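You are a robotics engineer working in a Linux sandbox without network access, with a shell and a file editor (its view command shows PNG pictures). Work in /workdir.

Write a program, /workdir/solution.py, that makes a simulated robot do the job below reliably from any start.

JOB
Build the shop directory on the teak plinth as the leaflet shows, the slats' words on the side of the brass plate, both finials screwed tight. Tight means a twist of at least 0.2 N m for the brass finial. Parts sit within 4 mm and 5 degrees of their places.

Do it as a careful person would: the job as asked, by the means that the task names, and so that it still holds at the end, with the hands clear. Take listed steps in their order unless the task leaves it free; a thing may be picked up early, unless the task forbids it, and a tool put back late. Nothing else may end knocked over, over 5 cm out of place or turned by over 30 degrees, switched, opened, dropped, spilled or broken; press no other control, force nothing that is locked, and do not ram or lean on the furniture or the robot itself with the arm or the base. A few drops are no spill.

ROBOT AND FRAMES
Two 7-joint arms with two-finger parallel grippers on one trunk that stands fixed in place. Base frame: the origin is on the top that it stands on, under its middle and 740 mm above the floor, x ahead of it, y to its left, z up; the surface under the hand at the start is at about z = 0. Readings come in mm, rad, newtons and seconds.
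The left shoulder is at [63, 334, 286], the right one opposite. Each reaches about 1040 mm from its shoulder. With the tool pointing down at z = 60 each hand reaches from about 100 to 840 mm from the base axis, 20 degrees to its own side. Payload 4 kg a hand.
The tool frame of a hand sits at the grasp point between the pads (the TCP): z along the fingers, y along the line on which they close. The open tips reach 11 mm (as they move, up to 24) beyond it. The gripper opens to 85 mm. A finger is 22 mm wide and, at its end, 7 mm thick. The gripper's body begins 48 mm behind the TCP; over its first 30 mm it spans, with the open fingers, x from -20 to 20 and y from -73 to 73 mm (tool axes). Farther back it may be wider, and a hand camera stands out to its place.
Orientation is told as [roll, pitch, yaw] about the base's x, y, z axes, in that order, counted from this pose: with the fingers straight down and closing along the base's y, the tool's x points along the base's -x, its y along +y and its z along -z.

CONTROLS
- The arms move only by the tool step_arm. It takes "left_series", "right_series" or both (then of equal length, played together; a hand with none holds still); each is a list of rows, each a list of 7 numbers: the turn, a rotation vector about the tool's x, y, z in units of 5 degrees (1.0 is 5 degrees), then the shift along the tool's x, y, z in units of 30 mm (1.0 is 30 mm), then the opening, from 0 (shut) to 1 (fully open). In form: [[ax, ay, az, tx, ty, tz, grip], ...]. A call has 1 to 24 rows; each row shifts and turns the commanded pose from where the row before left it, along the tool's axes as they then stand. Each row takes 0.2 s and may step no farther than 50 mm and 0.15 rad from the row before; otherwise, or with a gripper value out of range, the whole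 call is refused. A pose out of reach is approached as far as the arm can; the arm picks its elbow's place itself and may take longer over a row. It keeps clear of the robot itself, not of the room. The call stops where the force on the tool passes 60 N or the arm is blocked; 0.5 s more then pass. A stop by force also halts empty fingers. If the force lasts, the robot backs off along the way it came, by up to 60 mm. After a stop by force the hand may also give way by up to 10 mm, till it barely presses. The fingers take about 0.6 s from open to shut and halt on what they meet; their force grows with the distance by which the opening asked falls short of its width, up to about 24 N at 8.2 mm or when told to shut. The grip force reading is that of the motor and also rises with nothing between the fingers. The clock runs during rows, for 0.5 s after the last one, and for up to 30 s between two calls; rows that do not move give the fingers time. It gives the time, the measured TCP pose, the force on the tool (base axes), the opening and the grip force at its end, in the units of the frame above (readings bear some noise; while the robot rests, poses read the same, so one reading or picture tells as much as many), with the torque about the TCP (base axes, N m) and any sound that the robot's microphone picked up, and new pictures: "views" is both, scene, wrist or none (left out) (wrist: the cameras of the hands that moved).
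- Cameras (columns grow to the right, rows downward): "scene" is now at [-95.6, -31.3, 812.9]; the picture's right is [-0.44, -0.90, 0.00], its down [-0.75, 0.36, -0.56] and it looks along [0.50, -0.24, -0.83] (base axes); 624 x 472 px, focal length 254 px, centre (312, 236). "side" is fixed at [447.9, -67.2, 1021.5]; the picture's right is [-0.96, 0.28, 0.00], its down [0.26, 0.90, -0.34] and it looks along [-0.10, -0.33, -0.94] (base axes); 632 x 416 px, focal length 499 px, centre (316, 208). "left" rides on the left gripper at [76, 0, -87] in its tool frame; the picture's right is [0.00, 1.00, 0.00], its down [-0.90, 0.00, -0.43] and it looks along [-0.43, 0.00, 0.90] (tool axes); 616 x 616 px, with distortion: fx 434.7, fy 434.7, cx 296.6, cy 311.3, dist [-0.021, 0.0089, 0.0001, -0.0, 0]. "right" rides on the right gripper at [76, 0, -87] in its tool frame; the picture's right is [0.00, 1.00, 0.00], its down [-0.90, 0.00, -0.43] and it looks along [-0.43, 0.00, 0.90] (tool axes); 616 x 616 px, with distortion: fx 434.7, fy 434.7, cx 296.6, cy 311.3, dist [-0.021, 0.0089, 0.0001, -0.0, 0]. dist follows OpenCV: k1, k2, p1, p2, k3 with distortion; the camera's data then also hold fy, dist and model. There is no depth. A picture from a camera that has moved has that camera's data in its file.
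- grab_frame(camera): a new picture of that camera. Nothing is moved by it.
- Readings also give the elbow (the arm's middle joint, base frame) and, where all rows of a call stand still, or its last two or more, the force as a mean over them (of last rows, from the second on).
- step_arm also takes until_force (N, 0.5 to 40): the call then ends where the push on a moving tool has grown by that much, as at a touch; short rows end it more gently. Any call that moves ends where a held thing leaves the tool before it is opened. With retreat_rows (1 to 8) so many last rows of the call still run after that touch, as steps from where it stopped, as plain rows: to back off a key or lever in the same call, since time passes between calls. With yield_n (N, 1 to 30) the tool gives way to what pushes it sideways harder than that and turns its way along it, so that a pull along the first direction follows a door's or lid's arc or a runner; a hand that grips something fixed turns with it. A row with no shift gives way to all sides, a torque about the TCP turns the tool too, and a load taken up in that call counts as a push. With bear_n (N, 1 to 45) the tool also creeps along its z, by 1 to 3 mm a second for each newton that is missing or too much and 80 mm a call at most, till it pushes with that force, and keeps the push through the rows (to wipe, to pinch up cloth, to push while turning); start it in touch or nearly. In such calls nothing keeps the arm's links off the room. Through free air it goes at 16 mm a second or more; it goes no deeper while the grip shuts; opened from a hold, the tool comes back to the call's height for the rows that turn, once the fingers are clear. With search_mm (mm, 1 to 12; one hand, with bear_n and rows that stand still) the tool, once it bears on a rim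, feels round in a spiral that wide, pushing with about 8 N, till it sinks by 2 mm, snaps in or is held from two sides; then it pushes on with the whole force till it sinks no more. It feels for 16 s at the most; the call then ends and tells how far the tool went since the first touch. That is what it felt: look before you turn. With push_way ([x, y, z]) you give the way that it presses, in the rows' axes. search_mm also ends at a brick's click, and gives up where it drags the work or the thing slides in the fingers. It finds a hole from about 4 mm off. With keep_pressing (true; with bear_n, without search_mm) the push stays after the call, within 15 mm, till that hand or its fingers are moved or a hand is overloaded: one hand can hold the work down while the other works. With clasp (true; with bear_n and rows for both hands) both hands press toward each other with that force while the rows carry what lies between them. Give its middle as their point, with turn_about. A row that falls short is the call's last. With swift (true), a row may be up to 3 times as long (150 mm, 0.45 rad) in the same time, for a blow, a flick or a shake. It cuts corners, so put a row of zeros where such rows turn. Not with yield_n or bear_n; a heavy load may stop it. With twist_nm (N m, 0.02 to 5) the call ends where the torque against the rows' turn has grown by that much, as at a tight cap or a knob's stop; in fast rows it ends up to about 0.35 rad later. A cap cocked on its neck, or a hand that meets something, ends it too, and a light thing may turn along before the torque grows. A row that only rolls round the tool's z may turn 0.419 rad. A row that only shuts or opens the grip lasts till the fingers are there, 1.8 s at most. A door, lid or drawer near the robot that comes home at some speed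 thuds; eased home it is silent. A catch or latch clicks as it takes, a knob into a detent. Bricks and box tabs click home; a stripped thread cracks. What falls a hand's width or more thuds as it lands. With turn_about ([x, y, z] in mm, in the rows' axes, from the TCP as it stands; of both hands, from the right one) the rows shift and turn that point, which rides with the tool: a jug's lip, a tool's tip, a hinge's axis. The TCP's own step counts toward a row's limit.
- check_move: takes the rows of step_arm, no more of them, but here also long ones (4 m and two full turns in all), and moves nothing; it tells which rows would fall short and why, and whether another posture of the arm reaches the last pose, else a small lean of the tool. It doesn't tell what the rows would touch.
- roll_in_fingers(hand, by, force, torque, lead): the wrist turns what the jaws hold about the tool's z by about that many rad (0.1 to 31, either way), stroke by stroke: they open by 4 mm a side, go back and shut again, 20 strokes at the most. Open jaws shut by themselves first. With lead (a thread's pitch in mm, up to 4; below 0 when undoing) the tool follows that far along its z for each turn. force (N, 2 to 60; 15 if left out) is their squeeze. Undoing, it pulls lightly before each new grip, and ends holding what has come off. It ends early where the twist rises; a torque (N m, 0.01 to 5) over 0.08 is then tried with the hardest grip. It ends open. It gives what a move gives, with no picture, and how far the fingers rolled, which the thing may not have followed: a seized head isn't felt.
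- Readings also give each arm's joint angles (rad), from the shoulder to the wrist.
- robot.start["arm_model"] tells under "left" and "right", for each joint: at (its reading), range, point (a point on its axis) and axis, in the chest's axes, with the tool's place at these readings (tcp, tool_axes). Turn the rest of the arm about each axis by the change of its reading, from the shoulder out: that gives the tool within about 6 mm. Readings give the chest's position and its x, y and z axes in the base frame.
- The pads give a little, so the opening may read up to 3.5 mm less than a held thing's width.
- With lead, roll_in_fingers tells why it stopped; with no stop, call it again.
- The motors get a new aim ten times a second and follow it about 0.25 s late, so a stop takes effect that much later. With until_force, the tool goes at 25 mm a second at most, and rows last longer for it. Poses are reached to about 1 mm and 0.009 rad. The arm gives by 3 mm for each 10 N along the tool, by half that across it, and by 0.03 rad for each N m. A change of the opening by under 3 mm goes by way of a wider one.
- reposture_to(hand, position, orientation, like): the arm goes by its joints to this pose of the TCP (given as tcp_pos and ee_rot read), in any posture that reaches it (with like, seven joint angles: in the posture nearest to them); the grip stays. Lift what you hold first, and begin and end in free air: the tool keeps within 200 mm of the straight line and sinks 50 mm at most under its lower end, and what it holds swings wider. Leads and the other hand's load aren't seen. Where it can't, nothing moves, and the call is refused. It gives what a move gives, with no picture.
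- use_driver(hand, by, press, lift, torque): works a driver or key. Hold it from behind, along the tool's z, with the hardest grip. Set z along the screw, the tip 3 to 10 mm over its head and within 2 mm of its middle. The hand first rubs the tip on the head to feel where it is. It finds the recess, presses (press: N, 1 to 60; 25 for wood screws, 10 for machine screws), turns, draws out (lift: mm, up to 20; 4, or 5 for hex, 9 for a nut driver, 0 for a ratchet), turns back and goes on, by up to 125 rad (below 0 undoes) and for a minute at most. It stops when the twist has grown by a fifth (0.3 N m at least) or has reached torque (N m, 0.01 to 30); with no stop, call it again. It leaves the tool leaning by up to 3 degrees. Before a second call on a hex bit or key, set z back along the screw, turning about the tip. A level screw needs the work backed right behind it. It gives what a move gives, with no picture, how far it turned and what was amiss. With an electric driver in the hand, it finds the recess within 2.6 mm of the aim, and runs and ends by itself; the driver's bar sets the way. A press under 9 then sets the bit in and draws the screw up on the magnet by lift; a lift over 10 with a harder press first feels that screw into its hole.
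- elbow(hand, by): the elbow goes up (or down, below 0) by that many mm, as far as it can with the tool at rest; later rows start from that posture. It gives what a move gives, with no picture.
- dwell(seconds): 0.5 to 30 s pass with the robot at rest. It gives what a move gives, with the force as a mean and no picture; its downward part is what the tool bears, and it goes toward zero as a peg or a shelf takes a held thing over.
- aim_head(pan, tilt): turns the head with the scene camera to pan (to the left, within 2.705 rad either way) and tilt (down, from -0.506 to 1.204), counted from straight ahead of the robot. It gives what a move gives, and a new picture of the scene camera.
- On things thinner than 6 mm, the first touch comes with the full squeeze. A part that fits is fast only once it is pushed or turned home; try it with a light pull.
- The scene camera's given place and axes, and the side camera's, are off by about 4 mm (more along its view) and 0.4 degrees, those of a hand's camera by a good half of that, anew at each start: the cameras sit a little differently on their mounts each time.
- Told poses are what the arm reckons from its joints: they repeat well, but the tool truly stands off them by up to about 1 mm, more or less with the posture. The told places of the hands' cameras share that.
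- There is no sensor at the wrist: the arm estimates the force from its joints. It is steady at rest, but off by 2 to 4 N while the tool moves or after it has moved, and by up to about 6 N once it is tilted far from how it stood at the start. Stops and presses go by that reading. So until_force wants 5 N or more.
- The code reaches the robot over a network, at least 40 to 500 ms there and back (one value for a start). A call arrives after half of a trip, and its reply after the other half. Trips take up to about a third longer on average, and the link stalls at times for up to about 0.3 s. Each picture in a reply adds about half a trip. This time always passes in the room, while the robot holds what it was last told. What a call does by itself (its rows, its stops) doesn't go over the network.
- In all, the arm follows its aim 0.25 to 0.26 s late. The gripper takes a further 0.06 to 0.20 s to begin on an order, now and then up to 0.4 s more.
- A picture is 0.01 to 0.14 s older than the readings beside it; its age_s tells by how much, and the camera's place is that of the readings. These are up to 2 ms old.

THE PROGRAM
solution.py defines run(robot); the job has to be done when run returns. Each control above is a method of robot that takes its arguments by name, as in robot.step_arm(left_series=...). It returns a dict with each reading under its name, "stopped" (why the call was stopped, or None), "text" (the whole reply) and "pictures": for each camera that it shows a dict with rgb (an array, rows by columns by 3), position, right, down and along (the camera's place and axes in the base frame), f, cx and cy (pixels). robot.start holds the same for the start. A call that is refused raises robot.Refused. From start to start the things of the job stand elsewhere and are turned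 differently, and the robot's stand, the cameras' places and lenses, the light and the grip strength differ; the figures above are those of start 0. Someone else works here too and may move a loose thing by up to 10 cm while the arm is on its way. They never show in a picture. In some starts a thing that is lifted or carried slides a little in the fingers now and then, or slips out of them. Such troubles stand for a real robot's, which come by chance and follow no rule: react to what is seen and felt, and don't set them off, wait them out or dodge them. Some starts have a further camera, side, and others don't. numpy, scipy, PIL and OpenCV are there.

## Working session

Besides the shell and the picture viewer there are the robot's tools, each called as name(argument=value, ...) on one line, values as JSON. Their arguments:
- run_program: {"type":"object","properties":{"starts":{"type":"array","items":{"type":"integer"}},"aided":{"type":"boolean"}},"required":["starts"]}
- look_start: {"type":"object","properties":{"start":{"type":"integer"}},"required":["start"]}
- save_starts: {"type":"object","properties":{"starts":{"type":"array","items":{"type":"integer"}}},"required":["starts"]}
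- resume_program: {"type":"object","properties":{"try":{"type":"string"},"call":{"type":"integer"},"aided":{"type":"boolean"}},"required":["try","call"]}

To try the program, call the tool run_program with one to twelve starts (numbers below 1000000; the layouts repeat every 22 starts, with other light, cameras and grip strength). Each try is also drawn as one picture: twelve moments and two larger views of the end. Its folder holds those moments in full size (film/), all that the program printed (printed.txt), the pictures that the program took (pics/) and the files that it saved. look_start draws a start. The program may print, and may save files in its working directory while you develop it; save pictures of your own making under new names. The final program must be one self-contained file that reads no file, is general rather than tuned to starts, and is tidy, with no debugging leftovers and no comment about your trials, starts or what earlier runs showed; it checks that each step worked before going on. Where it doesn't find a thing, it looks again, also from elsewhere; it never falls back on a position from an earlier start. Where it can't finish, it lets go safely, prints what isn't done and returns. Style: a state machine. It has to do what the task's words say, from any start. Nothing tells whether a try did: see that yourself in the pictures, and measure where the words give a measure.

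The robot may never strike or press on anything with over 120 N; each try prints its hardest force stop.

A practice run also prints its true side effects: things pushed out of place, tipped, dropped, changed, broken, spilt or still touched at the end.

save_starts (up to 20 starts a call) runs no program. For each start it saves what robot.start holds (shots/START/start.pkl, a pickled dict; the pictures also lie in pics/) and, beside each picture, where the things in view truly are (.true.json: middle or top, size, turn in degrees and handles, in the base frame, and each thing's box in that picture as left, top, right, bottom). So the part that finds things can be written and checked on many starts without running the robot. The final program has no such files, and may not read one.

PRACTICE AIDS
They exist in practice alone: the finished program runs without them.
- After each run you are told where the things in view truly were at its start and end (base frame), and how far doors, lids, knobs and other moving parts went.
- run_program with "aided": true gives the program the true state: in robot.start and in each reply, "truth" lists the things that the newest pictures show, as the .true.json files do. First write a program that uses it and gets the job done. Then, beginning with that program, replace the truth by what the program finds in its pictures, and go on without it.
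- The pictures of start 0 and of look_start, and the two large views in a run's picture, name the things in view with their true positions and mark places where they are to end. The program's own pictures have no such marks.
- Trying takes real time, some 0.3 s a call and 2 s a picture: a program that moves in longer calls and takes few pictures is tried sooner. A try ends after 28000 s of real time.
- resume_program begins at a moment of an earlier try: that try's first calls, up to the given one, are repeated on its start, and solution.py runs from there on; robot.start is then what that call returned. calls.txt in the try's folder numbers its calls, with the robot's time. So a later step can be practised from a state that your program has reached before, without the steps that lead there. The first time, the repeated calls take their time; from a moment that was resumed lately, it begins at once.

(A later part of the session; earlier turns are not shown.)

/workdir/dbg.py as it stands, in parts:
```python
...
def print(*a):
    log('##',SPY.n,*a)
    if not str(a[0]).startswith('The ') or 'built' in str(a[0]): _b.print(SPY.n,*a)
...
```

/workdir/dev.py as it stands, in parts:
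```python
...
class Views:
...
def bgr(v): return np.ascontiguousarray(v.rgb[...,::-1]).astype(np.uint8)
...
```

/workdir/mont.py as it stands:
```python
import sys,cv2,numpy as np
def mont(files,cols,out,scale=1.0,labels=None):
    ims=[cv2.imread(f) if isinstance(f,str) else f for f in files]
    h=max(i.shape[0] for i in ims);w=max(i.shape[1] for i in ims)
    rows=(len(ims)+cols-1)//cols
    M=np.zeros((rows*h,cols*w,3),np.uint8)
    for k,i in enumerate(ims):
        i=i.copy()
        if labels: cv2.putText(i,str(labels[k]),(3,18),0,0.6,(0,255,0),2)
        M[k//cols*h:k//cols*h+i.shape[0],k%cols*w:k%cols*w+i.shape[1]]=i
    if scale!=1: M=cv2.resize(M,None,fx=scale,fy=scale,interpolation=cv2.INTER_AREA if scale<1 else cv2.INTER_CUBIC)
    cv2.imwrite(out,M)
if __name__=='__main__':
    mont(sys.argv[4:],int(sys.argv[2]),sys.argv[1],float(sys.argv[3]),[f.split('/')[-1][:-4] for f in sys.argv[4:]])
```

```bash
cd /workdir && cat src/i_job.py; cat dbg.py; cat build.sh ed.py lg.sh
```

```text
# ---------------------------------------------------------------- the job

MOST_TROUBLES, MOST_REGRASPS = 8, 10
FINIAL_TORQUE, THREAD_LEAD = 0.3, 1.0


class State(enum.Enum):
    TAKE_STOCK, FIND_PLINTH, CHOOSE, LOCATE, PLAN, REGRASP, FIT, SCREW, RECOVER, LEAVE, DONE = range(11)


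class Job(Workplace):
    """The state machine: each state's method does one step and returns the next state."""

    def __init__(self, robot):
        super().__init__(robot)
        self.part = self.plan = None
        self.stock_taken = False
        self.troubles = self.regrasps = 0

    def run(self):
        state = State.TAKE_STOCK
        while state is not State.DONE:
            try:
                state = getattr(self, "on_" + state.name.lower())()
            except (Trouble, self.robot.Refused) as trouble:
                print(f"Trouble: {trouble}.")
                self.troubles += 1
                state = State.RECOVER if self.troubles <= MOST_TROUBLES else State.LEAVE

    def on_take_stock(self):
        self.take_stock(but=self.part)
        self.stock_taken = True
        return State.FIND_PLINTH

    def on_find_plinth(self):
        views = self.locate(self.plinth)
        if not any(part.fitted for part in self.parts):
            front, back = (self.plinth.plate_share(views, side) for side in (-1, 1))
            if abs(front - back) < 0.15:
                raise Trouble("the brass plate does not show")
            if back > front:
                self.plinth.pose = self.plinth.pose @ Pose(R=HALF_TURN)
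        self.move_fitted_parts()
        return State.CHOOSE

    def on_choose(self):
        part = next((part for part in self.parts if not part.fitted), None)
        if part is not self.part:
            self.part, self.troubles, self.regrasps = part, 0, 0
            if isinstance(part, Slat) and part.pose:
                part.adopt(part.pose, self.plinth.pose)
            if part is self.posts[0] and all(post.pose for post in self.posts):
                part.pose, self.posts[1].pose = sorted((post.pose for post in self.posts),
                                                       key=lambda pose: norm(pose.p - self.right.shoulder))
        return State.LOCATE if part else State.LEAVE

    def on_locate(self):
        part, home = self.part, self.plinth.pose @ self.part.home
        by_home = part.pose and 15 < norm(part.pose.p - home.p) and norm((part.pose.p - home.p)[:2]) < 40
        expected = part.pose
        views = self.locate(part, home if by_home else None)
        if expected and self.store_of(part) and not part.handled and norm(part.pose.p - expected.p) > 25:
            return State.TAKE_STOCK
        if part.sits(self.plinth.pose.inverse() @ part.pose):
            part.fitted, part.pose = True, Pose(home.p, part.pose.R)
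            print(f"The {part.name} is in place.")
            return State.CHOOSE
        if isinstance(part, Slat):
            part.read = False
            part.read_words(views)
        return State.SCREW if isinstance(part, Finial) and norm(part.pose.p - home.p) < 13 else State.PLAN

    def on_plan(self):
        part = self.part
        self.plan = self.plan_fitting(part)
        if self.plan and isinstance(part, Slat) and not part.read:
            return State.PLAN if self.read_words(part) else State.REGRASP
        return State.FIT if self.plan else State.REGRASP

    def on_regrasp(self):
        part = self.part
        self.regrasps += 1
        if self.regrasps > MOST_REGRASPS:
            return State.LEAVE
        if not (self.relay(part, [UP]) or isinstance(part, Slat) and self.hand_over(part)
                or self.relay(part, part.halfway_ups) or self.relay(part, [part.pose.top])):
            raise Trouble(f"no hand can get at the {part.name}")
        return State.LOCATE

    def on_fit(self):
        part, (grasp, home) = self.part, self.plan
        self.pick(self.right, part, grasp)
        fit = {Post: self.fit_post, Slat: self.fit_slat, Rail: self.fit_rail, Finial: self.fit_finial}[type(part)]
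        return fit(part, home)

    def on_screw(self):
        arm, finial = self.right, self.part
        if not arm.load:
            tool = tool_down(finial.pose.p + finial.grasps[0].p, heading(finial.pose.p - arm.shoulder))
            self.make_way_for(arm)
            self.travel(arm, tool.backed(APPROACH))
            arm.set_opening(45)
            arm.move(tool, stride=8, until_force=12)
        stud, arm.load, stopped = finial.pose.p, None, None
        for _ in range(6):
            stopped = arm.roll_screw(FINIAL_TORQUE, THREAD_LEAD)
            if stopped:
                break
            arm.move(Pose(at_height(stud, arm.aim.p[2]), arm.aim.R))
        arm.set_opening(45)
        arm.move(arm.aim.backed(APPROACH))
        finial.pose, finial.tight = self.plinth.pose @ finial.home, "torque asked for" in (stopped or "")
        if not finial.tight:
            raise Trouble(f"the {finial.name} did not screw on ({stopped})")
        return State.LOCATE

    def on_recover(self):
        for arm in self.arms:
            self.free_hand(arm)
        return State.FIND_PLINTH if self.stock_taken else State.TAKE_STOCK

    def on_leave(self):
        for step, arm in itertools.product((self.free_hand, self.park), self.arms):
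            try:
                step(arm)
            except (Trouble, self.robot.Refused) as trouble:
                print(f"Trouble while leaving: {trouble}.")
        missing = [part.name for part in self.parts if not part.fitted]
        print(f"Not done: {', '.join(missing)}." if missing else "The directory is built.")
        return State.DONE

    # Steps shared by the states

    def move_fitted_parts(self):
        for part in self.parts:
            if part.fitted:
                part.pose = self.plinth.pose @ part.home

    def free_hand(self, arm):
        """Draws a hand back from whatever it was doing, and puts down what it holds."""
        if arm.load:
            arm.move(arm.aim.shifted(UP * 10), stride=10)
            self.set_aside(arm)
        elif self.room.relief().gap(arm.pose @ hand_points(85), 17.5) < 20:
            arm.set_opening(min(max(arm.opening, 20), FULL_OPENING))
            arm.move(arm.aim.backed(40), stride=12)

    def read_words(self, slat):
        """Looks at a slat's faces until one shows its words. Returns whether one did."""
        for _ in range(2):
            front = -slat.pose.R[:, 1]
            view = self.look_at(slat, slat.pose.p, heading(front), 0.9, 220, lambda sight: slat.legible(sight, front))
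            if view:
                slat.pose = slat.polish([view], slat.pose)
                slat.read_words([view])
            if slat.read or not view:
                break
        return slat.read

    def measure_load(self, views):
        """Corrects how the right hand is believed to hold its load, and leaves the load out of the views."""
        arm = self.right
        held, share = arm.load.in_hand([view.from_tool() for view in views], arm.held)
        if share < 0.4:
            raise Trouble(f"the {arm.load.name} does not sit in the fingers as it should")
        arm.held = held
        for view in views:
            view.hide(view.tool @ held @ corners(arm.load.size + 2))
        return share

    def measure_plinth(self, views):
        pose, share = fit_edges(views, self.plinth.edges(None), self.plinth.pose, (2, 2, 0.5, 0, 0, 0.01))
        if share < 0.3:
            raise Trouble("the plinth is no longer where it was")
        self.plinth.pose = pose

    def measure_frame(self, view, part, edges):
        """The plinth's pose, shifted so that a fitted part is where the right hand's camera shows it."""
        expected = self.plinth.pose @ part.home
        seen, share = fit_edges([view], edges, expected, (2, 2, 0.3, 0, 0, 0.003), (8, 5, 3, 2, 2))
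        if share < 0.45:
            raise Trouble(f"the {part.name} is no longer where it was")
        return self.plinth.pose.shifted(seen.p - expected.p)

    def let_go_at_home(self, part, home, clear):
        arm = self.right
        arm.let_go()
        part.pose = self.plinth.pose @ home
        arm.move(Pose(at_height(arm.aim.p, clear), arm.aim.R), stride=15)
        return State.LOCATE

    def fit_post(self, post, home):
        arm = self.right
        for ahead, aside in ((0, 0), (0, 0), (2.5, 0), (-2.5, 0), (0, 2), (0, -2)):
            hover = arm.carrying(self.plinth.pose @ home).shifted(UP * (SOCKET_DEPTH + 22))
            to_camera, views = unit(at_height(hover.R[:, 0], 0)), []
            self.travel(arm, hover.shifted(-12 * to_camera))
            for shift in (-12, -5, 2):
                arm.move(hover.shifted(shift * to_camera), stride=8)
                views.append(arm.look())
            self.measure_load(views)
            self.measure_plinth(views)
            seat = arm.carrying(self.plinth.pose @ home).shifted(0.5 * to_camera)
            mouth = seat.shifted(UP * (SOCKET_DEPTH + 3) + ahead * to_camera + aside * hover.R[:, 1])
            arm.move(mouth, stride=8)
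            if arm.push(mouth.shifted(-UP * 10), force=8, stride=1.5) < 1.5:
                if arm.push(seat.shifted(-UP * 5), force=12) < 11:
                    return self.let_go_at_home(post, home, 255)
            arm.move(Pose(at_height(arm.aim.p, hover.p[2]), arm.aim.R), stride=8)
        raise Trouble(f"the {post.name} does not go into its socket")

    def fit_slat(self, slat, home):
        """Puts the end away from the camera in first and eases that post aside, which makes room for the other."""
        arm = self.right
        side = np.sign(arm.held.inverse().p[0])
        mouth = Pose((0, 0, FRAME_TOP + SLAT_SIZE[2] / 2))
        self.travel(arm, arm.carrying(self.plinth.pose @ mouth.shifted(UP * 32)))
        view = arm.look()
        self.measure_load([view])
        if arm.carrying(self.plinth.pose @ home).lean > 0.2:
            raise Trouble(f"the {slat.name} has swung in the fingers")
        frame = self.measure_frame(view, self.posts[int(side > 0)], POST_TOP_EDGES)

        def tool(x, z, pitch=0.0):
            first_end = vec(-side * SLAT_SIZE[0] / 2, 0, FRAME_TOP)
            pose = mouth.turned([0, -side * pitch, 0], first_end).shifted(vec(side * x, 0, z))
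            return arm.carrying(frame @ pose)

        arm.move(tool(2.5, 26, 0.07), tool(2.5, 4, 0.07), stride=8)
        arm.move(tool(2.5, -5, 0.07), tool(-1.8, -5, 0.07), tool(-1.8, -5), tool(0, -8), stride=2)
        seat = arm.carrying(frame @ home)
        if arm.push(tool(0, -20), force=10) > 3 or arm.push(
                Pose(at_height(seat.p, max(seat.p[2] - 1, 112)), seat.R), force=12, stride=5) > 6:
            arm.move(Pose(at_height(arm.aim.p, 270), arm.aim.R), stride=8)
            raise Trouble(f"the {slat.name} does not go into the grooves")
        return self.let_go_at_home(slat, home, 270)

    def fit_rail(self, rail, home):
        arm = self.right
        for miss in ((0, 0, 0), (0, 0, 0), (0, 0, 0.01), (0, 0, -0.01), (1.2, 0, 0), (-1.2, 0, 0)):
            above = arm.carrying(self.plinth.pose @ home).shifted(UP * (STUD_LENGTH + 20))
            near = self.posts[int((self.plinth.pose.inverse() @ above).R[0, 0] > 0)]
            self.travel(arm, above.shifted(75 * above.R[:, 1]))
            arm.look()
            arm.move(above.shifted(40 * above.R[:, 1]))
            view = arm.look()
            self.measure_load([view])
            frame = self.measure_frame(view, near, POST_TOP_EDGES)
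            seat = arm.carrying(frame.turned(UP * miss[2], frame @ near.home.p).shifted(miss[0] * frame.R[:, 0]) @ home)
            tips = seat.shifted(UP * (STUD_LENGTH + 3))
            arm.move(tips.shifted(UP * 10), tips, stride=10)
            if arm.push(tips.shifted(-UP * 10), force=8, stride=2) < 2:
                if arm.push(seat.shifted(-UP * 3), force=10) < 6:
                    return self.let_go_at_home(rail, home, 290)
            arm.move(Pose(at_height(arm.aim.p, above.p[2]), arm.aim.R), stride=8)
        raise Trouble("the top rail does not go over the studs")

    def fit_finial(self, finial, home):
        """Sets it on its stud, over which it sinks a little before the thread takes."""
        arm = self.right
        for miss in ((0, 0), (0, 0), (1.2, 0), (-1.2, 0), (0, 1.2), (0, -1.2)):
            hover = arm.carrying(self.plinth.pose @ home).shifted(UP * 30)
            self.travel(arm, hover.shifted(-25 * hover.R[:, 0]))
            view = arm.look()
            self.measure_load([view])
            frame = self.measure_frame(view, self.rail, self.rail.held_edges)
            tip = arm.carrying(frame @ home).shifted(UP * (STUD_LENGTH - RAIL_SIZE[2]) + hover.R @ [*miss, 0])
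            arm.move(tip.shifted(UP * 8), tip.shifted(UP * 2), stride=8)
            if arm.push(tip.shifted(-UP * 8), force=6, stride=1.5) < 6.3:
                return State.SCREW
            arm.move(tip.shifted(UP * 20), stride=8)
        raise Trouble(f"the {finial.name} does not go onto its stud")


def run(robot):
    Job(robot).run()

# ======== development harness (not part of the final program)
import pickle,time,traceback,builtins as _b
np.set_printoptions(precision=1,suppress=True,linewidth=200)
_log=open('log.txt','w')
def log(*a): _b.print(*a,file=_log,flush=True)
def print(*a):
    log('##',SPY.n,*a)
    if not str(a[0]).startswith('The ') or 'built' in str(a[0]): _b.print(SPY.n,*a)
def show(P): return 'None' if P is None else '%s y%.1f t%.1f %s'%(P.p,math.degrees(P.yaw),math.degrees(P.tilt),''.join('%s%s'%('+' if v>0 else '-',c) for v,c in zip(P.top,'xyz') if v))
class Spy:
    def __init__(s,robot):
        s.r=robot;s.start=robot.start;s.Refused=robot.Refused;s.n=0;s.T=[];s.last=robot.start;s.pics=0
    def __getattr__(s,k):
        f=getattr(s.r,k)
        def g(**a):
            s.n+=1
            try: r=f(**a)
            except s.Refused as e: log('   REFUSED',s.n,k,str(e)[:300]);raise
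            if k=='check_move':
                if 'would fall short' in r['text']: log('   no',s.n,r['text'][:170])
                return r
            s.last=r if "time_s" in r else s.last
            if k=='grab_frame': s.T=r.get('truth') or []
            else:
                for line in r['text'].split('\n'):
                    if not line.startswith(('time_s','left_','right_','left joints','right joints','chest','head','stopped in row','stops so far','hardest')): log('   TEXT',s.n,line[:160])
                for arm in JOB.arms:
                    if arm.side+'_series' in a or a.get('hand')==arm.side:
                        e=np.array(r[arm.side+'_elbow']);P=Pose(r[arm.side+'_tcp_pos'],Rotation.from_euler('xyz',r[arm.side+'_ee_rot']).as_matrix()@TOOL_DOWN)
                        w=unit(arm.wrist(P)-arm.shoulder);n=unit(np.cross(UP,w));d=e-arm.shoulder
                        log('   el',s.n,k[:4],arm.side,'tcp',np.round(P.p),'roll%.0f'%math.degrees(arm.roll(P)),'elbow',np.round(e),'swivel %.0f'%math.degrees(math.atan2(d@n,d@np.cross(w,n))),np.round(np.degrees(r[arm.side+'_joint angles'])))
                if r['stopped']: log('   STOP',s.n,r['stopped'][:90])
            return r
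        return g
SAVED=[]
def keep(v,**k):
    SAVED.append(dict(jpg=cv2.imencode('.png',v.rgb.astype(np.uint8))[1],cam=(v.camera.p,v.camera.R),tool=(v.tool.p,v.tool.R),focal=v.focal,centre=v.centre,dist=v.dist,table_hue=v.table_hue,n=SPY.n,truth=SPY.T,**k));v.id=len(SAVED)-1
    with open('views.pkl','ab') as f: pickle.dump(SAVED[-1],f)
    SAVED[-1]=None
def trace(cls,name,before=None,after=None):
    f=getattr(cls,name)
    def g(self,*a,**k):
        if before: before(self,*a,**k)
        r=f(self,*a,**k)
        if after: after(r,self,*a,**k)
        return r
    setattr(cls,name,g)
PP=lambda P:None if P is None else (P.p,P.R)
def _look(v,arm,*a):
    keep(v,side=arm.side,opening=arm.opening,load=arm.load and arm.load.name,held=PP(arm.held),state=JOB.state,part=JOB.part and JOB.part.name,things={t.name:PP(t.pose) for t in JOB.room.things})
    log('   view',v.id,'call',SPY.n,arm.side,arm.pose.p,'lean%.0f roll%.0f'%(math.degrees(arm.pose.lean),math.degrees(arm.roll(arm.pose))))
trace(Arm,'look',after=_look)
def snapshot(job):
    d=dict(things={t.name:(PP(t.pose),getattr(t,'fitted',0),getattr(t,'read',0),getattr(t,'handled',0),getattr(t,'tight',0)) for t in job.room.things},room={k:getattr(job.room,k) for k in('bound','claims','table','air')},
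      arms={a.side:dict(mount=PP(a.mount),hue=a.table_hue,grip=a.grip,load=a.load and a.load.name,held=PP(a.held),ho=a.held_opening,aim=PP(a.aim),shoulder=a.shoulder) for a in job.arms},part=job.part and job.part.name,n=SPY.n,state=job.state)
    d['room']['bound']=d['room']['bound'].astype(np.uint16)
    import zlib
    with open('snaps.pkl','ab') as f: pickle.dump(zlib.compress(pickle.dumps(d)),f)
for _s in State:
    if _s.name!='DONE':
        def _st(job,n=_s.name):
            job.state=n;log('== %s call %d t=%.0f cpu=%.0f %s'%(n,SPY.n,SPY.last['time_s'],time.process_time(),job.part.name if job.part else ''))
            if n in('LOCATE','RECOVER','FIND_PLINTH','REGRASP','PLAN'): snapshot(job)
        trace(Job,'on_'+_s.name.lower(),_st)
def _truth(P,th):
    p=P@(UP*11.5) if isinstance(th,Post) else P.p
    t=min([t for t in SPY.T if th.name.split()[-1] in t['name'] and 'holder' not in t['name']],key=lambda t:norm(np.array(t['centre'])-p),default=None)
    return '' if t is None else 'TRUE d%s y%.0f t%s'%(p-t['centre'],t['yaw'],t.get('tilt'))
trace(Workplace,'best_fit',after=lambda r,s,views,t,g:log('  fit',t.name,show(r[1]),'m%.2f'%r[0],'from',show(g),_truth(r[1],t)))
trace(Workplace,'take_stock',after=lambda r,s,**k:[log('  stock',t.name,show(t.pose)) for t in s.room.things])
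trace(Workplace,'survey',lambda s:log('  SURVEY'))
trace(Workplace,'pick',lambda s,a,p,g:log('  pick',a.side,p.name,'grasp',g.p,'lean%.0f'%math.degrees((p.pose@g).lean)),lambda r,s,a,p,g:log('  picked',SPY.n,a.opening))
trace(Workplace,'put_down',lambda s,a,P:log('  put',a.side,show(P),'lean%.0f'%math.degrees(a.carrying(P).lean)))
trace(Arm,'push',after=lambda r,a,g,**k:log('   push',SPY.n,a.pose.p,'short %.1f'%r,'F',np.array(SPY.last[a.side+'_contact_force'])))
def _ml(s,v): s._h=s.right.held
trace(Job,'measure_load',_ml,lambda r,s,v:log('   load share %.2f'%r,'d',(s._h.inverse()@s.right.held).p,np.degrees(rotvec_of(s._h.R.T@s.right.held.R))))
trace(Slat,'read_words',after=lambda r,s,v:log('   read',s.name,s.read,show(s.pose)))
trace(Arm,'roll_screw',after=lambda r,a,*k:log('   rolled',SPY.n,a.pose.p,a.opening,np.array(SPY.last['right_wrist_torque'])))
trace(Job,'measure_frame',after=lambda r,s,v,p,e:log('   frame d',s.plinth.pose.R.T@(r.p-s.plinth.pose.p)))
trace(Job,'measure_plinth',after=lambda r,s,v:log('   plinth',show(s.plinth.pose)))
def restore(job,d):
    P=lambda x:None if x is None else Pose(*x)
    by={t.name:t for t in job.room.things}
    for k,(p,f,r,*e) in d['things'].items(): by[k].pose,by[k].fitted,by[k].read,by[k].handled,by[k].tight=P(p),f,r,*(e or (1,0))
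    for k,v in d['room'].items(): setattr(job.room,k,v)
    job.room.bound=job.room.bound.astype(np.float32)
    if 'explained' in d['room']: job.room.claims={'old':d['room']['explained']}
    for a in job.arms:
        e=d['arms'][a.side];a.mount,a.table_hue,a.grip,a.load,a.held,a.held_opening,a.aim,a.shoulder=P(e['mount']),e['hue'],e['grip'],by.get(e['load']),P(e['held']),e['ho'],P(e['aim']),e['shoulder']
    job.part=by.get(d['part']);job.stock_taken=True;SPY.n=d['n']
RESUME=None
def experiment(job): pass
def run(robot):
    global SPY,JOB
    if RESUME and 'arm_model' not in robot.start: robot.start.update({'arm_model':{s:{'point':[0,[0,0,0]]} for s in('left','right')}})
    SPY=Spy(robot);JOB=Job(SPY);JOB.state=''
    try:
        if RESUME and robot.start['time_s']>0:
            import zlib,base64
            d=pickle.loads(zlib.decompress(base64.b64decode(RESUME)));restore(JOB,d)
            JOB.on_take_stock=lambda:experiment(JOB) or State[d['state']]
        JOB.run()
    except Exception:
        log(traceback.format_exc());_b.print(traceback.format_exc()[-600:])
    log('END call',SPY.n,'t',SPY.last['time_s'],'cpu',time.process_time())
# usage: build.sh [extra files...]
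cat src/*.py dbg.py "$@" > solution.py; python -m py_compile solution.py
def sub(f,a,b,n=1):
    f='src/'+[x for x in __import__('os').listdir('src') if x.startswith(f)][0] if len(f)==1 else f
    s=open(f).read()
    assert s.count(a)>=1,(f,'missing',a[:60])
    assert n==0 or s.count(a)==n,(f,'count',s.count(a),a[:60])
    open(f,'w').write(s.replace(a,b))
def between(f,a,b,new):
    f='src/'+[x for x in __import__('os').listdir('src') if x.startswith(f)][0] if len(f)==1 else f
    s=open(f).read();assert s.count(a)==1,(f,s.count(a),a);i=s.index(a);j=s.index(b,i+1) if b else len(s)
    open(f,'w').write(s[:i]+new+s[j:])
# usage: lg.sh RUN FROM_CALL TO_CALL
python - "$@" <<'P'
import sys,re,glob
f=sorted(glob.glob('runs/%s*'%sys.argv[1]))[0];a,b=int(sys.argv[2]),int(sys.argv[3]);n=0;no=0
for l in open(f+'/log.txt'):
    m=re.match(r'== \w+ call (\d+)',l)
    if m: n=int(m.group(1))
    if a<=n<b:
        if l.startswith('   no '):
            no+=1
            if no>1: continue
            l=re.sub(r'nothing was moved|would fall short','',l)
        else:
            if no>1: print('   (%d no)'%no)
            no=0
        if l.startswith('   el ') and len(sys.argv)<5: continue
        if l.startswith('   STOP') and 'changed by as much' in l or l.startswith('== CHOOSE'): continue
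        print(l.rstrip()[:175])
P
```

```bash
cd /workdir && cat dev.py mkres.py; ls runs | tail -20; ls runs/021_start0 runs/021_start0/film; ls *.py | tr '\n' ' '; nproc; free -g
```

```text
import glob,pickle,re,zlib,sys,time
for f in sorted(glob.glob('src/*.py')): exec(compile((open('src/a_geom.py').read().split('# ---')[0] if 0 else '')+open(f).read(),f,'exec'))
from mont import mont
D=math.radians
np.set_printoptions(precision=2,suppress=True,linewidth=170)
def stream(f):
    with open(f,'rb') as h:
        while True:
            try: yield pickle.load(h)
            except EOFError: return
PO=lambda x:None if x is None else Pose(*x)
def mk(d):
    v=View.__new__(View);v.rgb=(cv2.imdecode(d['jpg'],1) if 'jpg' in d else d['rgb']).astype(np.float32);v.camera=Pose(*d['cam']);v.tool=Pose(*d['tool']);v.focal=d['focal'];v.centre=d['centre'];v.dist=d['dist']
    v.table_hue=d.get('table_hue',TABLE_HUE);v.tone=cv2.GaussianBlur(np.log(v.rgb+20),(0,0),0.6);v.free=np.ones(v.rgb.shape[:2],np.float32);v.x=d
    if 'free' in d: v.free=d['free'].astype(np.float32)
    else:
        for c in finger_hulls(d['opening']): v.hide(v.tool@c)
    v.things={k:PO(p) for k,p in d.get('things',{}).items()}
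    return v
def R(run): return sorted(glob.glob('runs/%s*'%run))[0]
class Views:
    def __init__(s,run): s.d=list(stream(R(run)+'/views.pkl'))
    def __getitem__(s,i): return [mk(s.d[k]) for k in i] if isinstance(i,(list,tuple,range)) else mk(s.d[i])
    def where(s,**k): return [i for i,d in enumerate(s.d) if all((b in (d[a] or '')) if isinstance(b,str) else d[a]==b for a,b in k.items())]
def snaps(run): return [pickle.loads(zlib.decompress(z)) for z in stream(R(run)+'/snaps.pkl')]
def bgr(v): return np.ascontiguousarray(v.rgb[...,::-1]).astype(np.uint8)
def draw(view,items,scale=1):
    im=bgr(view)
    if scale!=1: im=cv2.resize(im,None,fx=scale,fy=scale,interpolation=cv2.INTER_CUBIC)
    for E,P in items:
        pts=E.points[E.facing(P.inverse()@view.camera.p)][:,::2].reshape(-1,3) if isinstance(E,Edges) else E
        for uv in view.project(P@pts):
            x,y=np.round((uv+.5)*scale-.5).astype(int)
            if 0<=x<im.shape[1] and 0<=y<im.shape[0]: im[y,x]=(0,255,0)
    return im
def crop(v,items,p,half,scale):
    im=draw(v,items,scale);c=(np.clip(v.project(p),0,615)*scale).astype(int);h=int(half*scale)
    im=cv2.copyMakeBorder(im,h,h,h,h,0);return im[c[1]:c[1]+2*h,c[0]:c[0]+2*h].copy()
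class FakeRobot:
    Refused=Trouble
    start=pickle.load(open('shots/0/start.pkl','rb'))
def job_of(d):
    job=Job(FakeRobot());by={t.name:t for t in job.room.things}
    for k,(p,f,r,*e) in d['things'].items(): by[k].pose,by[k].fitted,by[k].read,by[k].handled,by[k].tight=PO(p),f,r,*(e or (1,0))
    for k,v in d['room'].items(): setattr(job.room,k,v)
    job.room.bound=job.room.bound.astype(np.float32)
    if 'explained' in d['room']: job.room.claims={'old':d['room']['explained']}
    for a in job.arms:
        e=d['arms'][a.side];a.mount,a.table_hue,a.grip,a.load,a.held,a.aim,a.shoulder=PO(e['mount']),e['hue'],e['grip'],by.get(e['load']),PO(e['held']),PO(e['aim']),e['shoulder'];a.pose=a.aim
    job.part=by.get(d['part']);job.by=by;return job
def show(P): return 'None' if P is None else '%s y%.1f t%.1f %s'%(np.round(P.p,1),math.degrees(P.yaw),math.degrees(P.tilt),''.join('%s%s'%('+' if v>0 else '-',c) for v,c in zip(P.top,'xyz') if v))
def mapimg(job):
    h=job.room.relief().layers[0];im=cv2.applyColorMap(np.clip(np.sqrt(h/300)*255,0,255).astype(np.uint8),cv2.COLORMAP_TURBO);im[h>1000]=90
    im[(cv2.resize(job.room.table.astype(np.uint8),None,fx=4,fy=4,interpolation=0)==0)&(h==0)]=200
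    return np.ascontiguousarray(im[::-1])
cols=dict(bare=(60,60,60),pine=(120,170,170),teak=(30,70,150),white=(255,255,255),black=(120,0,120),red=(0,0,255),yellow=(0,255,255),green=(0,255,0),blue=(255,0,0),brass=(0,160,255))
def paint(v):
    im=np.zeros(v.rgb.shape,np.float32)
    for k,c in cols.items():
        m=v.maps[k][...,None];im=im*(1-m)+m*np.array(c)
    return im.astype(np.uint8)
# usage: mkres.py RUN CALL -> resume.py holding the last snapshot at or before CALL
from dev import *
import base64
d=[d for d in snaps(sys.argv[1]) if d['n']<=int(sys.argv[2])][-1]
open('resume.py','w').write('RESUME=%r\n'%base64.b64encode(zlib.compress(pickle.dumps(d))).decode());print(R(sys.argv[1]),'call',d['n'],d['state'],d['part'])
018_start5
019_start0
019_start1
019_start13
019_start2
019_start4
019_start9
020_start0
021_start0
021_start1
021_start2
021_start28
021_start30
021_start32
021_start37
021_start38
021_start4
021_start40
021_start43
021_start9
runs/021_start0:
calls.txt
film
film.png
log.txt
pics
printed.txt
snaps.pkl
solution.py
views.pkl

runs/021_start0/film:
00_0s.png
01_27s.png
02_53s.png
03_81s.png
04_105s.png
05_131s.png
06_163s.png
07_206s.png
08_260s.png
09_329s.png
10_412s.png
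11_504s.png
base.py calib_fit.py cases.py dbg.py dev.py ed.py ex.py ex_lib.py ex_railfin.py ex_slats.py exlib.py explore1.py leafchk.py mkres.py mont.py quiet.py solution.py summ.py t1.py t10.py t11.py t12.py t13.py t14.py t15.py t16.py t17.py t18.py t19.py t2.py t20.py t21.py t22.py t23.py t24.py t25.py t3.py t4.py t5.py t6.py t7.py t8.py t9.py viz.py 2
               total        used        free      shared  buff/cache   available
Mem:               3           0           3           0           0           3
Swap:              0           0           0
```

```bash
cd /workdir && grep -n "Trouble\|##" runs/021_start0/log.txt | head -30; cat t22.py | head -60
```

```text
102:## 82 The first post is in place.
165:## 133 The second post is in place.
191:## 157 Trouble: the blue slat slipped out of the fingers.
196:## 159 Trouble: the left arm did not get where it should (stopped in row 2 (left hand): the held thing left the tool; the commanded pose is now the measured one).
219:## 178 Trouble: no hand can get at the blue slat.
245:## 200 Trouble: no hand can get at the blue slat.
270:## 221 Trouble: no hand can get at the blue slat.
296:## 243 Trouble: no hand can get at the blue slat.
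321:## 264 Trouble: no hand can get at the blue slat.
347:## 286 Trouble: no hand can get at the blue slat.
372:## 307 Trouble: no hand can get at the blue slat.
374:## 307 Not done: blue slat, yellow slat, green slat, white slat, red slat, black slat, top rail, first finial, second finial.
from dev import *
rows=[]
for run,part,k in [('021_start0','second post',0),('021_start9','second post',0),('021_start37','second post',0),('021_start1','first post',0),('021_start2','second post',0)]:
    V=Views(run);ids=V.where(load=part,state='FIT')[3*k:3*k+3];vs=V[ids]
    held=PO(vs[0].x['held']);post=Post('p',1)
    h,sh=post.in_hand([v.from_tool() for v in vs],held)
    print(run,ids,sh)
    ims=[]
    for v in vs:
        foot=v.tool@held@vec(0,0,-94)
        ims.append(crop(v,[],foot,40,4))
    v=vs[2];ims.append(crop(v,[(POST_FOOT_EDGES,v.tool@h)],v.tool@held@vec(0,0,-94),40,4))
    rows.append(np.hstack(ims))
cv2.imwrite('tmp/a.png',np.vstack(rows))
```

```bash
cd /workdir && sed -n 165,225p runs/021_start0/log.txt | cut -c1-200; cat > t26.py <<'E'
from dev import *
V=Views('021_start0')
ids=[i for i,d in enumerate(V.d) if 135<=d['n']<=180]
print([(i,V.d[i]['n'],V.d[i]['state']) for i in ids])
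ims=[cv2.resize(bgr(V[i]),(500,500)) for i in ids[-6:]]
cv2.imwrite('tmp/a.png',np.vstack([np.hstack(ims[:3]),np.hstack(ims[3:6])]))
E
python t26.py
```

```text
## 133 The second post is in place.
== CHOOSE call 133 t=184 cpu=13 second post
== LOCATE call 133 t=184 cpu=13 blue slat
   el 135 step right tcp [ 362. -639.  380.] roll-0 elbow [ 163. -398.  688.] swivel 8 [-30.  17.  22.  74.  -6.  91.   7.]
   el 136 repo right tcp [ 363. -640.  380.] roll-0 elbow [ 141. -418.  689.] swivel -0 [-45.  16.   2.  74.  -1.  90.   1.]
   el 138 step left tcp [ 150. -104.  150.] roll109 elbow [199. 201. 662.] swivel 11 [ 45.  27. -22. 114. -27.  34. -90.]
   el 139 repo left tcp [ 151. -104.  150.] roll109 elbow [152. 178. 667.] swivel 1 [ 61.  25.  -1. 115. -41.  39. -76.]
   view 30 call 140 left [ 151.1 -104.1  150.1] lean26 roll109
   el 142 step left tcp [ 154. -108.  153.] roll-28 elbow [170. 161. 655.] swivel 14 [ 59.  29. -25. 103.  14.  47.  15.]
   el 143 step left tcp [ 122. -131.  152.] roll-45 elbow [187. 155. 647.] swivel 18 [ 56.  31. -33. 102.  15.  45.  30.]
   el 144 repo left tcp [ 121. -131.  153.] roll-45 elbow [110. 145. 660.] swivel 2 [ 76.  27.  -3. 103.  -7.  44.  50.]
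   view 31 call 145 left [ 121.4 -131.3  152.6] lean8 roll-45
  fit blue slat [ 111.7 -149.8   21. ] y-42.7 t0.0 +z m0.97 from [ 111.4 -147.1   21. ] y-42.8 t0.0 +z TRUE d[-0.3 -1.8  0. ] y-43 t0
   read blue slat False [ 111.7 -149.8   21. ] y-42.7 t0.0 +z
== PLAN call 145 t=206 cpu=13 blue slat
   el 147 step left tcp [178. 171. 400.] roll0 elbow [ 18. 441. 689.] swivel 5 [ 67. -17.   9. 103.   3.  93.  -3.]
== REGRASP call 147 t=210 cpu=13 blue slat
  pick left blue slat grasp [ 0.   0.  20.7] lean0
   el 151 step left tcp [ 112. -150.  102.] roll42 elbow [ 87.  80. 624.] swivel -0 [ 85.  37.   2.  96.  -1.  48. -40.]
   view 32 call 152 left [ 111.7 -149.7  101.8] lean0 roll42
   el 153 step left tcp [ 112. -150.  102.] roll42 elbow [ 87.  81. 624.] swivel -0 [ 85.  36.   2.  96.  -1.  48. -40.]
   el 154 step left tcp [ 111. -150.   72.] roll42 elbow [ 88.  64. 611.] swivel -0 [ 85.  39.   2.  97.  -2.  43. -40.]
   el 155 step left tcp [ 111. -149.   41.] roll42 elbow [ 91.  47. 596.] swivel -0 [ 85.  43.   2.  98.  -2.  39. -40.]
   push 155 [ 111.3 -149.3   41.4] short -0.3 F [ 0.2 -1.9  1.6]
   el 156 step left tcp [ 111. -149.   42.] roll42 elbow [ 91.  47. 596.] swivel -0 [ 85.  43.   2.  98.  -2.  39. -40.]
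   el 157 step left tcp [ 111. -149.   82.] roll42 elbow [ 88.  70. 615.] swivel -0 [ 85.  38.   2.  97.  -1.  45. -40.]
## 157 Trouble: the blue slat slipped out of the fingers.
== RECOVER call 157 t=222 cpu=14 blue slat
== FIND_PLINTH call 157 t=222 cpu=14 blue slat
   el 159 step left tcp [ 111. -149.   82.] roll42 elbow [ 88.  70. 615.] swivel -0 [ 85.  38.   2.  97.  -1.  45. -40.]
   STOP 159 stopped in row 2 (left hand): the held thing left the tool; the commanded pose is now the 
## 159 Trouble: the left arm did not get where it should (stopped in row 2 (left hand): the held thing left the tool; the commanded pose is now the measured one).
== RECOVER call 159 t=223 cpu=14 blue slat
== FIND_PLINTH call 159 t=223 cpu=14 blue slat
   el 161 step left tcp [178. 171. 399.] roll-0 elbow [ 14. 439. 690.] swivel 4 [ 64. -16.   8. 103.   2.  93.  -2.]
   el 163 step right tcp [ 290. -430.  234.] roll-96 elbow [  37. -322.  706.] swivel -0 [-33.  -3.   2. 125. -10.  58. -89.]
   view 33 call 164 right [ 289.8 -429.8  234.5] lean9 roll-96
   el 166 step right tcp [ 352. -343.  235.] roll22 elbow [ 127. -353.  701.] swivel -4 [-14.  10. -18. 111.   7.  68.  18.]
   el 167 step right tcp [ 378. -322.  234.] roll43 elbow [ 147. -358.  697.] swivel -7 [-14.  13. -26. 109.  12.  68.  34.]
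   el 168 repo right tcp [ 378. -322.  234.] roll43 elbow [ 141. -326.  699.] swivel -0 [  6.  11.  -1. 109.   7.  66.  41.]
   view 34 call 169 right [ 377.5 -322.4  233.7] lean9 roll43
  fit plinth [ 334.5 -376.3   18.7] y-39.4 t0.0 +z m0.61 from [ 334.2 -376.3   18.7] y-39.3 t0.0 +z TRUE d[ 1.5  0.7 -1.3] y-39 t0
== CHOOSE call 169 t=240 cpu=14 blue slat
== LOCATE call 169 t=240 cpu=14 blue slat
   el 171 step right tcp [ 362. -640.  380.] roll0 elbow [ 170. -391.  687.] swivel 11 [-26.  17.  29.  74.  -8.  91.   8.]
   el 172 repo right tcp [ 362. -640.  380.] roll0 elbow [ 140. -417.  690.] swivel 0 [-45.  16.   1.  74.  -1.  90.   1.]
   el 173 step left tcp [178. 170. 399.] roll-0 elbow [ 14. 438. 690.] swivel 4 [ 65. -16.   8. 103.   2.  93.  -2.]
   el 175 step left tcp [ 160. -180.  143.] roll38 elbow [172.  16. 543.] swivel -2 [ 71.  52.   4.  61. -18.  89. -32.]
   view 35 call 176 left [ 159.6 -180.3  143.1] lean26 roll38
  fit blue slat [  96.6 -165.3   11. ] y137.4 t0.0 -y m0.92 from [ 110.8 -149.4   15. ] y-42.6 t0.1 +z TRUE d[-1.4 -2.3 -5. ] y-43 t114
   read blue slat False [  96.6 -165.3   11. ] y-42.6 t0.0 +y
== PLAN call 176 t=252 cpu=15 blue slat
   el 178 step left tcp [178. 171. 400.] roll-0 elbow [ 15. 440. 690.] swivel 5 [ 65. -17.   8. 103.   2.  93.  -3.]
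== REGRASP call 178 t=256 cpu=15 blue slat
## 178 Trouble: no hand can get at the blue slat.
== RECOVER call 178 t=256 cpu=15 blue slat
== FIND_PLINTH call 178 t=256 cpu=15 blue slat
   el 180 step right tcp [ 290. -430.  234.] roll-96 elbow [  37. -321.  706.] swivel 0 [-33.  -3.   1. 125. -10.  58. -89.]
   view 36 call 181 right [ 289.8 -430.2  234.2] lean9 roll-96
   el 183 step right tcp [ 352. -344.  234.] roll22 elbow [ 129. -358.  700.] swivel -5 [-18.  10. -22. 111.   7.  68.  17.]
   el 184 step right tcp [ 379. -323.  234.] roll42 elbow [ 147. -360.  696.] swivel -7 [-15.  13. -27. 109.  12.  67.  34.]
[(30, 140, 'LOCATE'), (31, 145, 'LOCATE'), (32, 152, 'REGRASP'), (33, 164, 'FIND_PLINTH'), (34, 169, 'FIND_PLINTH'), (35, 176, 'LOCATE')]
```

View /workdir/tmp/a.png

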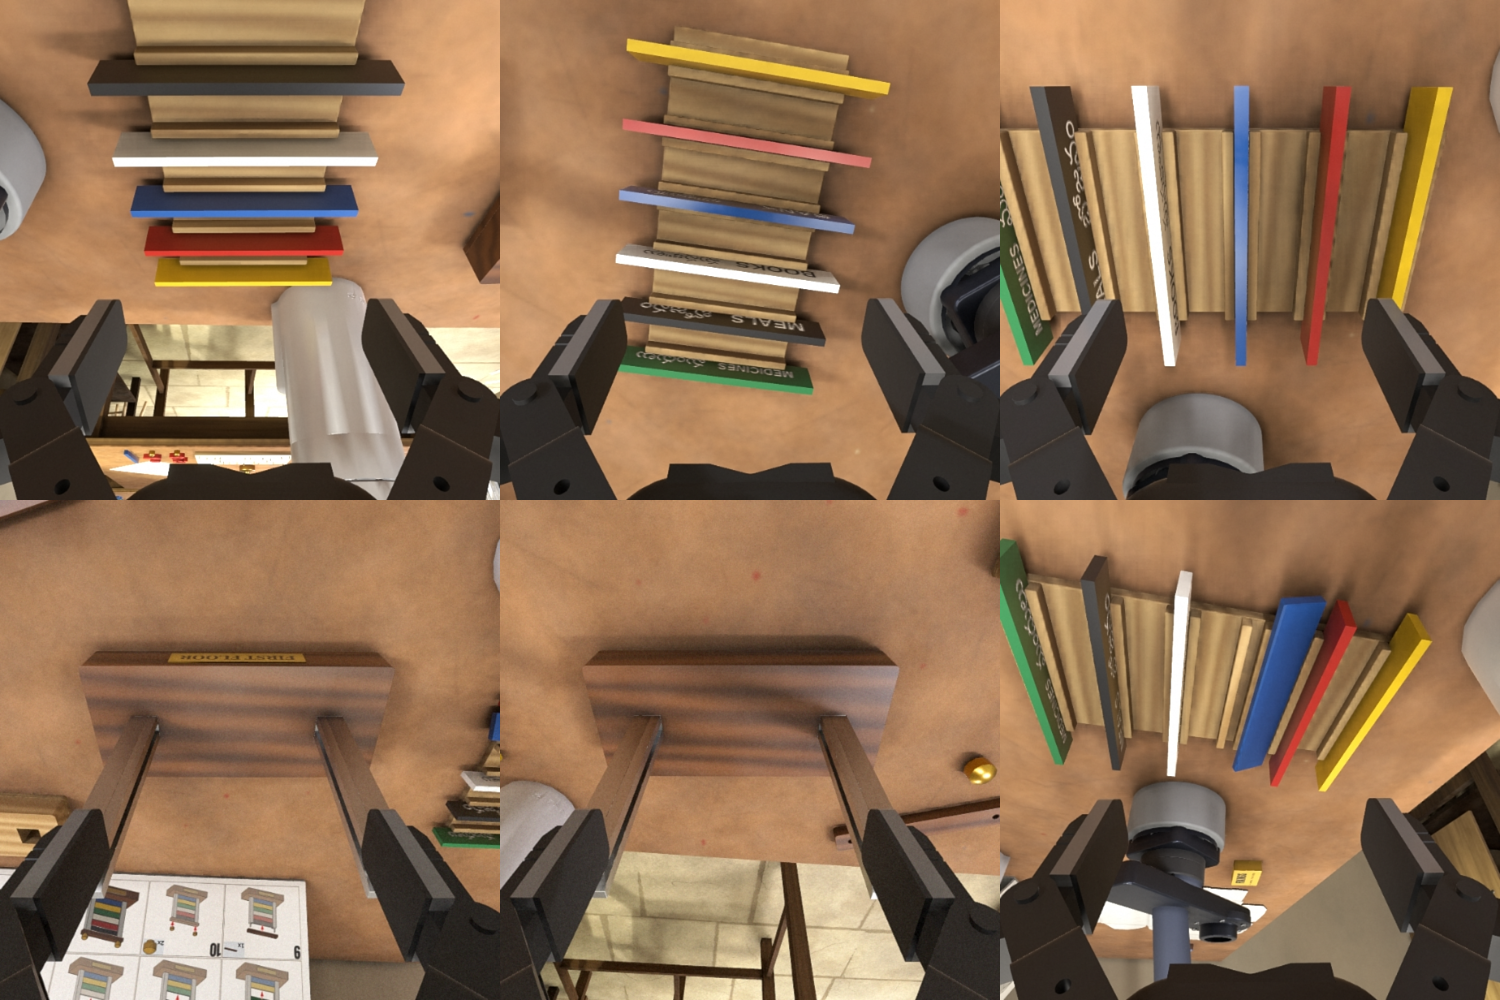

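```bash
cd /workdir && for r in runs/019* runs/021*; do echo $r; grep -n "Trouble" $r/log.txt | cut -c1-150 | awk -F'Trouble' '{c[$2]++; if(c[$2]<=3) print "   ",$0}'; done
```

```text
runs/019_start0
    83:## 116 Trouble: the left arm did not get where it should (stopped in row 10 (left hand): the arm was blocked; the commanded pose is now the measure
    90:## 118 Trouble: the left arm did not get where it should (stopped in row 3 (left hand): the arm was blocked (upper arm on something outside); the c
    97:## 120 Trouble: the left arm did not get where it should (stopped in row 3 (left hand): the arm was blocked (upper arm on something outside); the c
    104:## 122 Trouble: the left arm did not get where it should (stopped in row 3 (left hand): the arm was blocked (upper arm on something outside); the 
    111:## 124 Trouble: the left arm did not get where it should (stopped in row 3 (left hand): the arm was blocked (upper arm on something outside); the 
    118:## 126 Trouble: the left arm did not get where it should (stopped in row 3 (left hand): the arm was blocked (upper arm on something outside); the 
    145:## 134 Trouble while leaving: the left arm did not get where it should (stopped in row 3 (left hand): the arm was blocked (upper arm on something 
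runs/019_start1
    36:## 39 Trouble: no hand can get at the first post.
    52:## 59 Trouble: the right arm did not get where it should (stopped in row 3 (right hand): the force on the tool passed its limit at 80 N (the readin
    76:## 79 Trouble: the right arm did not get where it should (stopped in row 14 (right hand): the force on the tool passed its limit at 97 N (the readi
    100:## 100 Trouble: the first post is no longer where it was.
    144:## 141 Trouble: the fingers met something on their way to the first post.
    173:## 165 Trouble: the fingers met something on their way to the first post.
    198:## 187 Trouble: the first post is no longer where it was.
    218:## 202 Trouble: no hand can get at the first post.
    241:## 221 Trouble: the right arm did not get where it should (stopped in row 16 (right hand): the force on the tool passed its limit at 60 N (the rea
runs/019_start13
    178:## 281 Trouble: the white slat does not go into the grooves.
    362:## 566 Trouble: the top rail does not go over the studs.
    364:## 567 Trouble: there is no room to put the top rail down.
    366:## 568 Trouble: there is no room to put the top rail down.
    368:## 569 Trouble: there is no room to put the top rail down.
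    380:## 575 Trouble while leaving: there is no room to put the top rail down.
runs/019_start2
    58:## 76 Trouble: the left arm did not get where it should (stopped in row 12 (left hand): the arm was blocked (upper arm on something outside); the c
    64:## 78 Trouble: the left arm did not get where it should (stopped in row 3 (left hand): the arm was blocked; the commanded pose is now the measured 
    85:## 95 Trouble: the left arm did not get where it should (stopped in row 11 (left hand): the arm was blocked (upper arm on something outside); the c
    92:## 97 Trouble: the left arm did not get where it should (stopped in row 3 (left hand): the arm was blocked; the commanded pose is now the measured 
    99:## 99 Trouble: the left arm did not get where it should (stopped in row 3 (left hand): the arm was blocked (upper arm on something outside); the co
    106:## 101 Trouble: the left arm did not get where it should (stopped in row 3 (left hand): the arm was blocked; the commanded pose is now the measure
    113:## 103 Trouble: the left arm did not get where it should (stopped in row 3 (left hand): the arm was blocked; the commanded pose is now the measure
    120:## 105 Trouble: the left arm did not get where it should (stopped in row 3 (left hand): the arm was blocked; the commanded pose is now the measure
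    146:## 121 Trouble: the left arm did not get where it should (stopped in row 11 (left hand): the arm was blocked (upper arm on something outside); the
    152:## 123 Trouble while leaving: the left arm did not get where it should (stopped in row 3 (left hand): the arm was blocked; the commanded pose is n
runs/019_start4
    265:## 329 Trouble: no hand can get at the blue slat.
    386:## 451 Trouble: no hand can get at the blue slat.
    507:## 573 Trouble: no hand can get at the blue slat.
runs/019_start9
    46:## 69 Trouble: no hand can get at the first post.
    55:## 82 Trouble: the right arm did not get where it should (it fell short).
    58:## 85 Trouble: the right arm did not get where it should (it fell short).
    112:## 189 Trouble: the first post slipped out of the fingers.
    198:## 341 Trouble: the second post slipped out of the fingers.
    300:## 488 Trouble: the left arm did not get where it should (stopped in row 13 (left hand): the arm was blocked; the commanded pose is now the measur
    307:## 490 Trouble: the left arm did not get where it should (stopped in row 3 (left hand): the arm was blocked (upper arm on something outside); the 
    314:## 492 Trouble: the left arm did not get where it should (stopped in row 3 (left hand): the arm was blocked (upper arm on something outside); the 
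    321:## 494 Trouble: the left arm did not get where it should (stopped in row 3 (left hand): the arm was blocked (upper arm on something outside); the 
    349:## 502 Trouble: the left arm did not get where it should (stopped in row 4 (left hand): the arm was blocked (upper arm on something outside); the 
    356:## 504 Trouble: the left arm did not get where it should (stopped in row 2 (left hand): the arm was blocked (upper arm on something outside); the 
    362:## 506 Trouble while leaving: the left arm did not get where it should (stopped in row 2 (left hand): the arm was blocked (upper arm on something 
runs/021_start0
    191:## 157 Trouble: the blue slat slipped out of the fingers.
    196:## 159 Trouble: the left arm did not get where it should (stopped in row 2 (left hand): the held thing left the tool; the commanded pose is now th
    219:## 178 Trouble: no hand can get at the blue slat.
    245:## 200 Trouble: no hand can get at the blue slat.
    270:## 221 Trouble: no hand can get at the blue slat.
runs/021_start1
    150:## 119 Trouble: the first post does not go into its socket.
    1001:## 830 Trouble: the second finial did not screw on (the grip shut on nothing).
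    1142:## 959 Trouble: the second finial did not screw on (the grip shut on nothing).
    1255:## 1050 Trouble: the second finial did not screw on (the grip shut on nothing).
    1282:## 1072 Trouble: no hand can get at the second finial.
    1303:## 1087 Trouble: no hand can get at the second finial.
    1323:## 1101 Trouble: no hand can get at the second finial.
runs/021_start2
    221:## 175 Trouble: the second post does not go into its socket.
    378:## 308 Trouble: the second post does not go into its socket.
    437:## 360 Trouble: the second post does not sit in the fingers as it should.
    560:## 459 Trouble: the second post does not go into its socket.
    847:## 696 Trouble: the second post does not sit in the fingers as it should.
    1129:## 939 Trouble: the second post does not sit in the fingers as it should.
runs/021_start28
    510:## 441 Trouble: the right arm did not get where it should (it fell short).
    547:## 476 Trouble: the right arm did not get where it should (it fell short).
    587:## 514 Trouble: the right arm did not get where it should (it fell short).
runs/021_start30
    194:## 155 Trouble: the second post does not go into its socket.
    322:## 258 Trouble: the second post does not go into its socket.
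    423:## 342 Trouble: the second post does not sit in the fingers as it should.
    544:## 439 Trouble: the second post does not go into its socket.
    1040:## 865 Trouble: the right arm did not get where it should (it fell short).
runs/021_start32
    738:## 599 Trouble: the second finial does not go onto its stud.
    810:## 656 Trouble: the top rail is no longer where it was.
    855:## 695 Trouble: the top rail is no longer where it was.
    909:## 740 Trouble: the top rail is no longer where it was.
runs/021_start37
    195:## 155 Trouble: the second post does not go into its socket.
    894:## 747 Trouble: the right arm did not get where it should (stopped in row 18 (right hand): the arm was blocked (upper arm on something outside); t
    989:## 839 Trouble: the right arm finds no way to [ 364. -639.  380.].
    1090:## 937 Trouble: the right arm finds no way to [ 364. -639.  380.].
    1194:## 1037 Trouble: the right arm finds no way to [ 364. -639.  380.].
    1736:## 1557 Trouble while leaving: the right arm finds no way to [ 364. -639.  380.].
runs/021_start38
runs/021_start4
runs/021_start40
runs/021_start43
    201:## 170 Trouble: the right arm did not get where it should (it fell short).
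    349:## 299 Trouble: the right arm did not get where it should (it fell short).
    559:## 480 Trouble: the white slat slipped out of the fingers.
    796:## 689 Trouble: the black slat slipped out of the fingers.
    1037:## 869 Trouble: the second finial does not go onto its stud.
    1133:## 937 Trouble: the second finial did not screw on (the grip shut on nothing).
    1253:## 1031 Trouble: the second finial does not go onto its stud.
    1348:## 1102 Trouble: the second finial does not go onto its stud.
runs/021_start9
    197:## 157 Trouble: the second post does not go into its socket.
    324:## 258 Trouble: the second post does not go into its socket.
    652:## 547 Trouble: the left arm finds no way to [178. 170. 400.].
    669:## 562 Trouble: the left arm finds no way to [178. 170. 400.].
    692:## 582 Trouble: the left arm finds no way to [178. 170. 400.].
    852:## 722 Trouble while leaving: the left arm finds no way to [178. 170. 400.].
```

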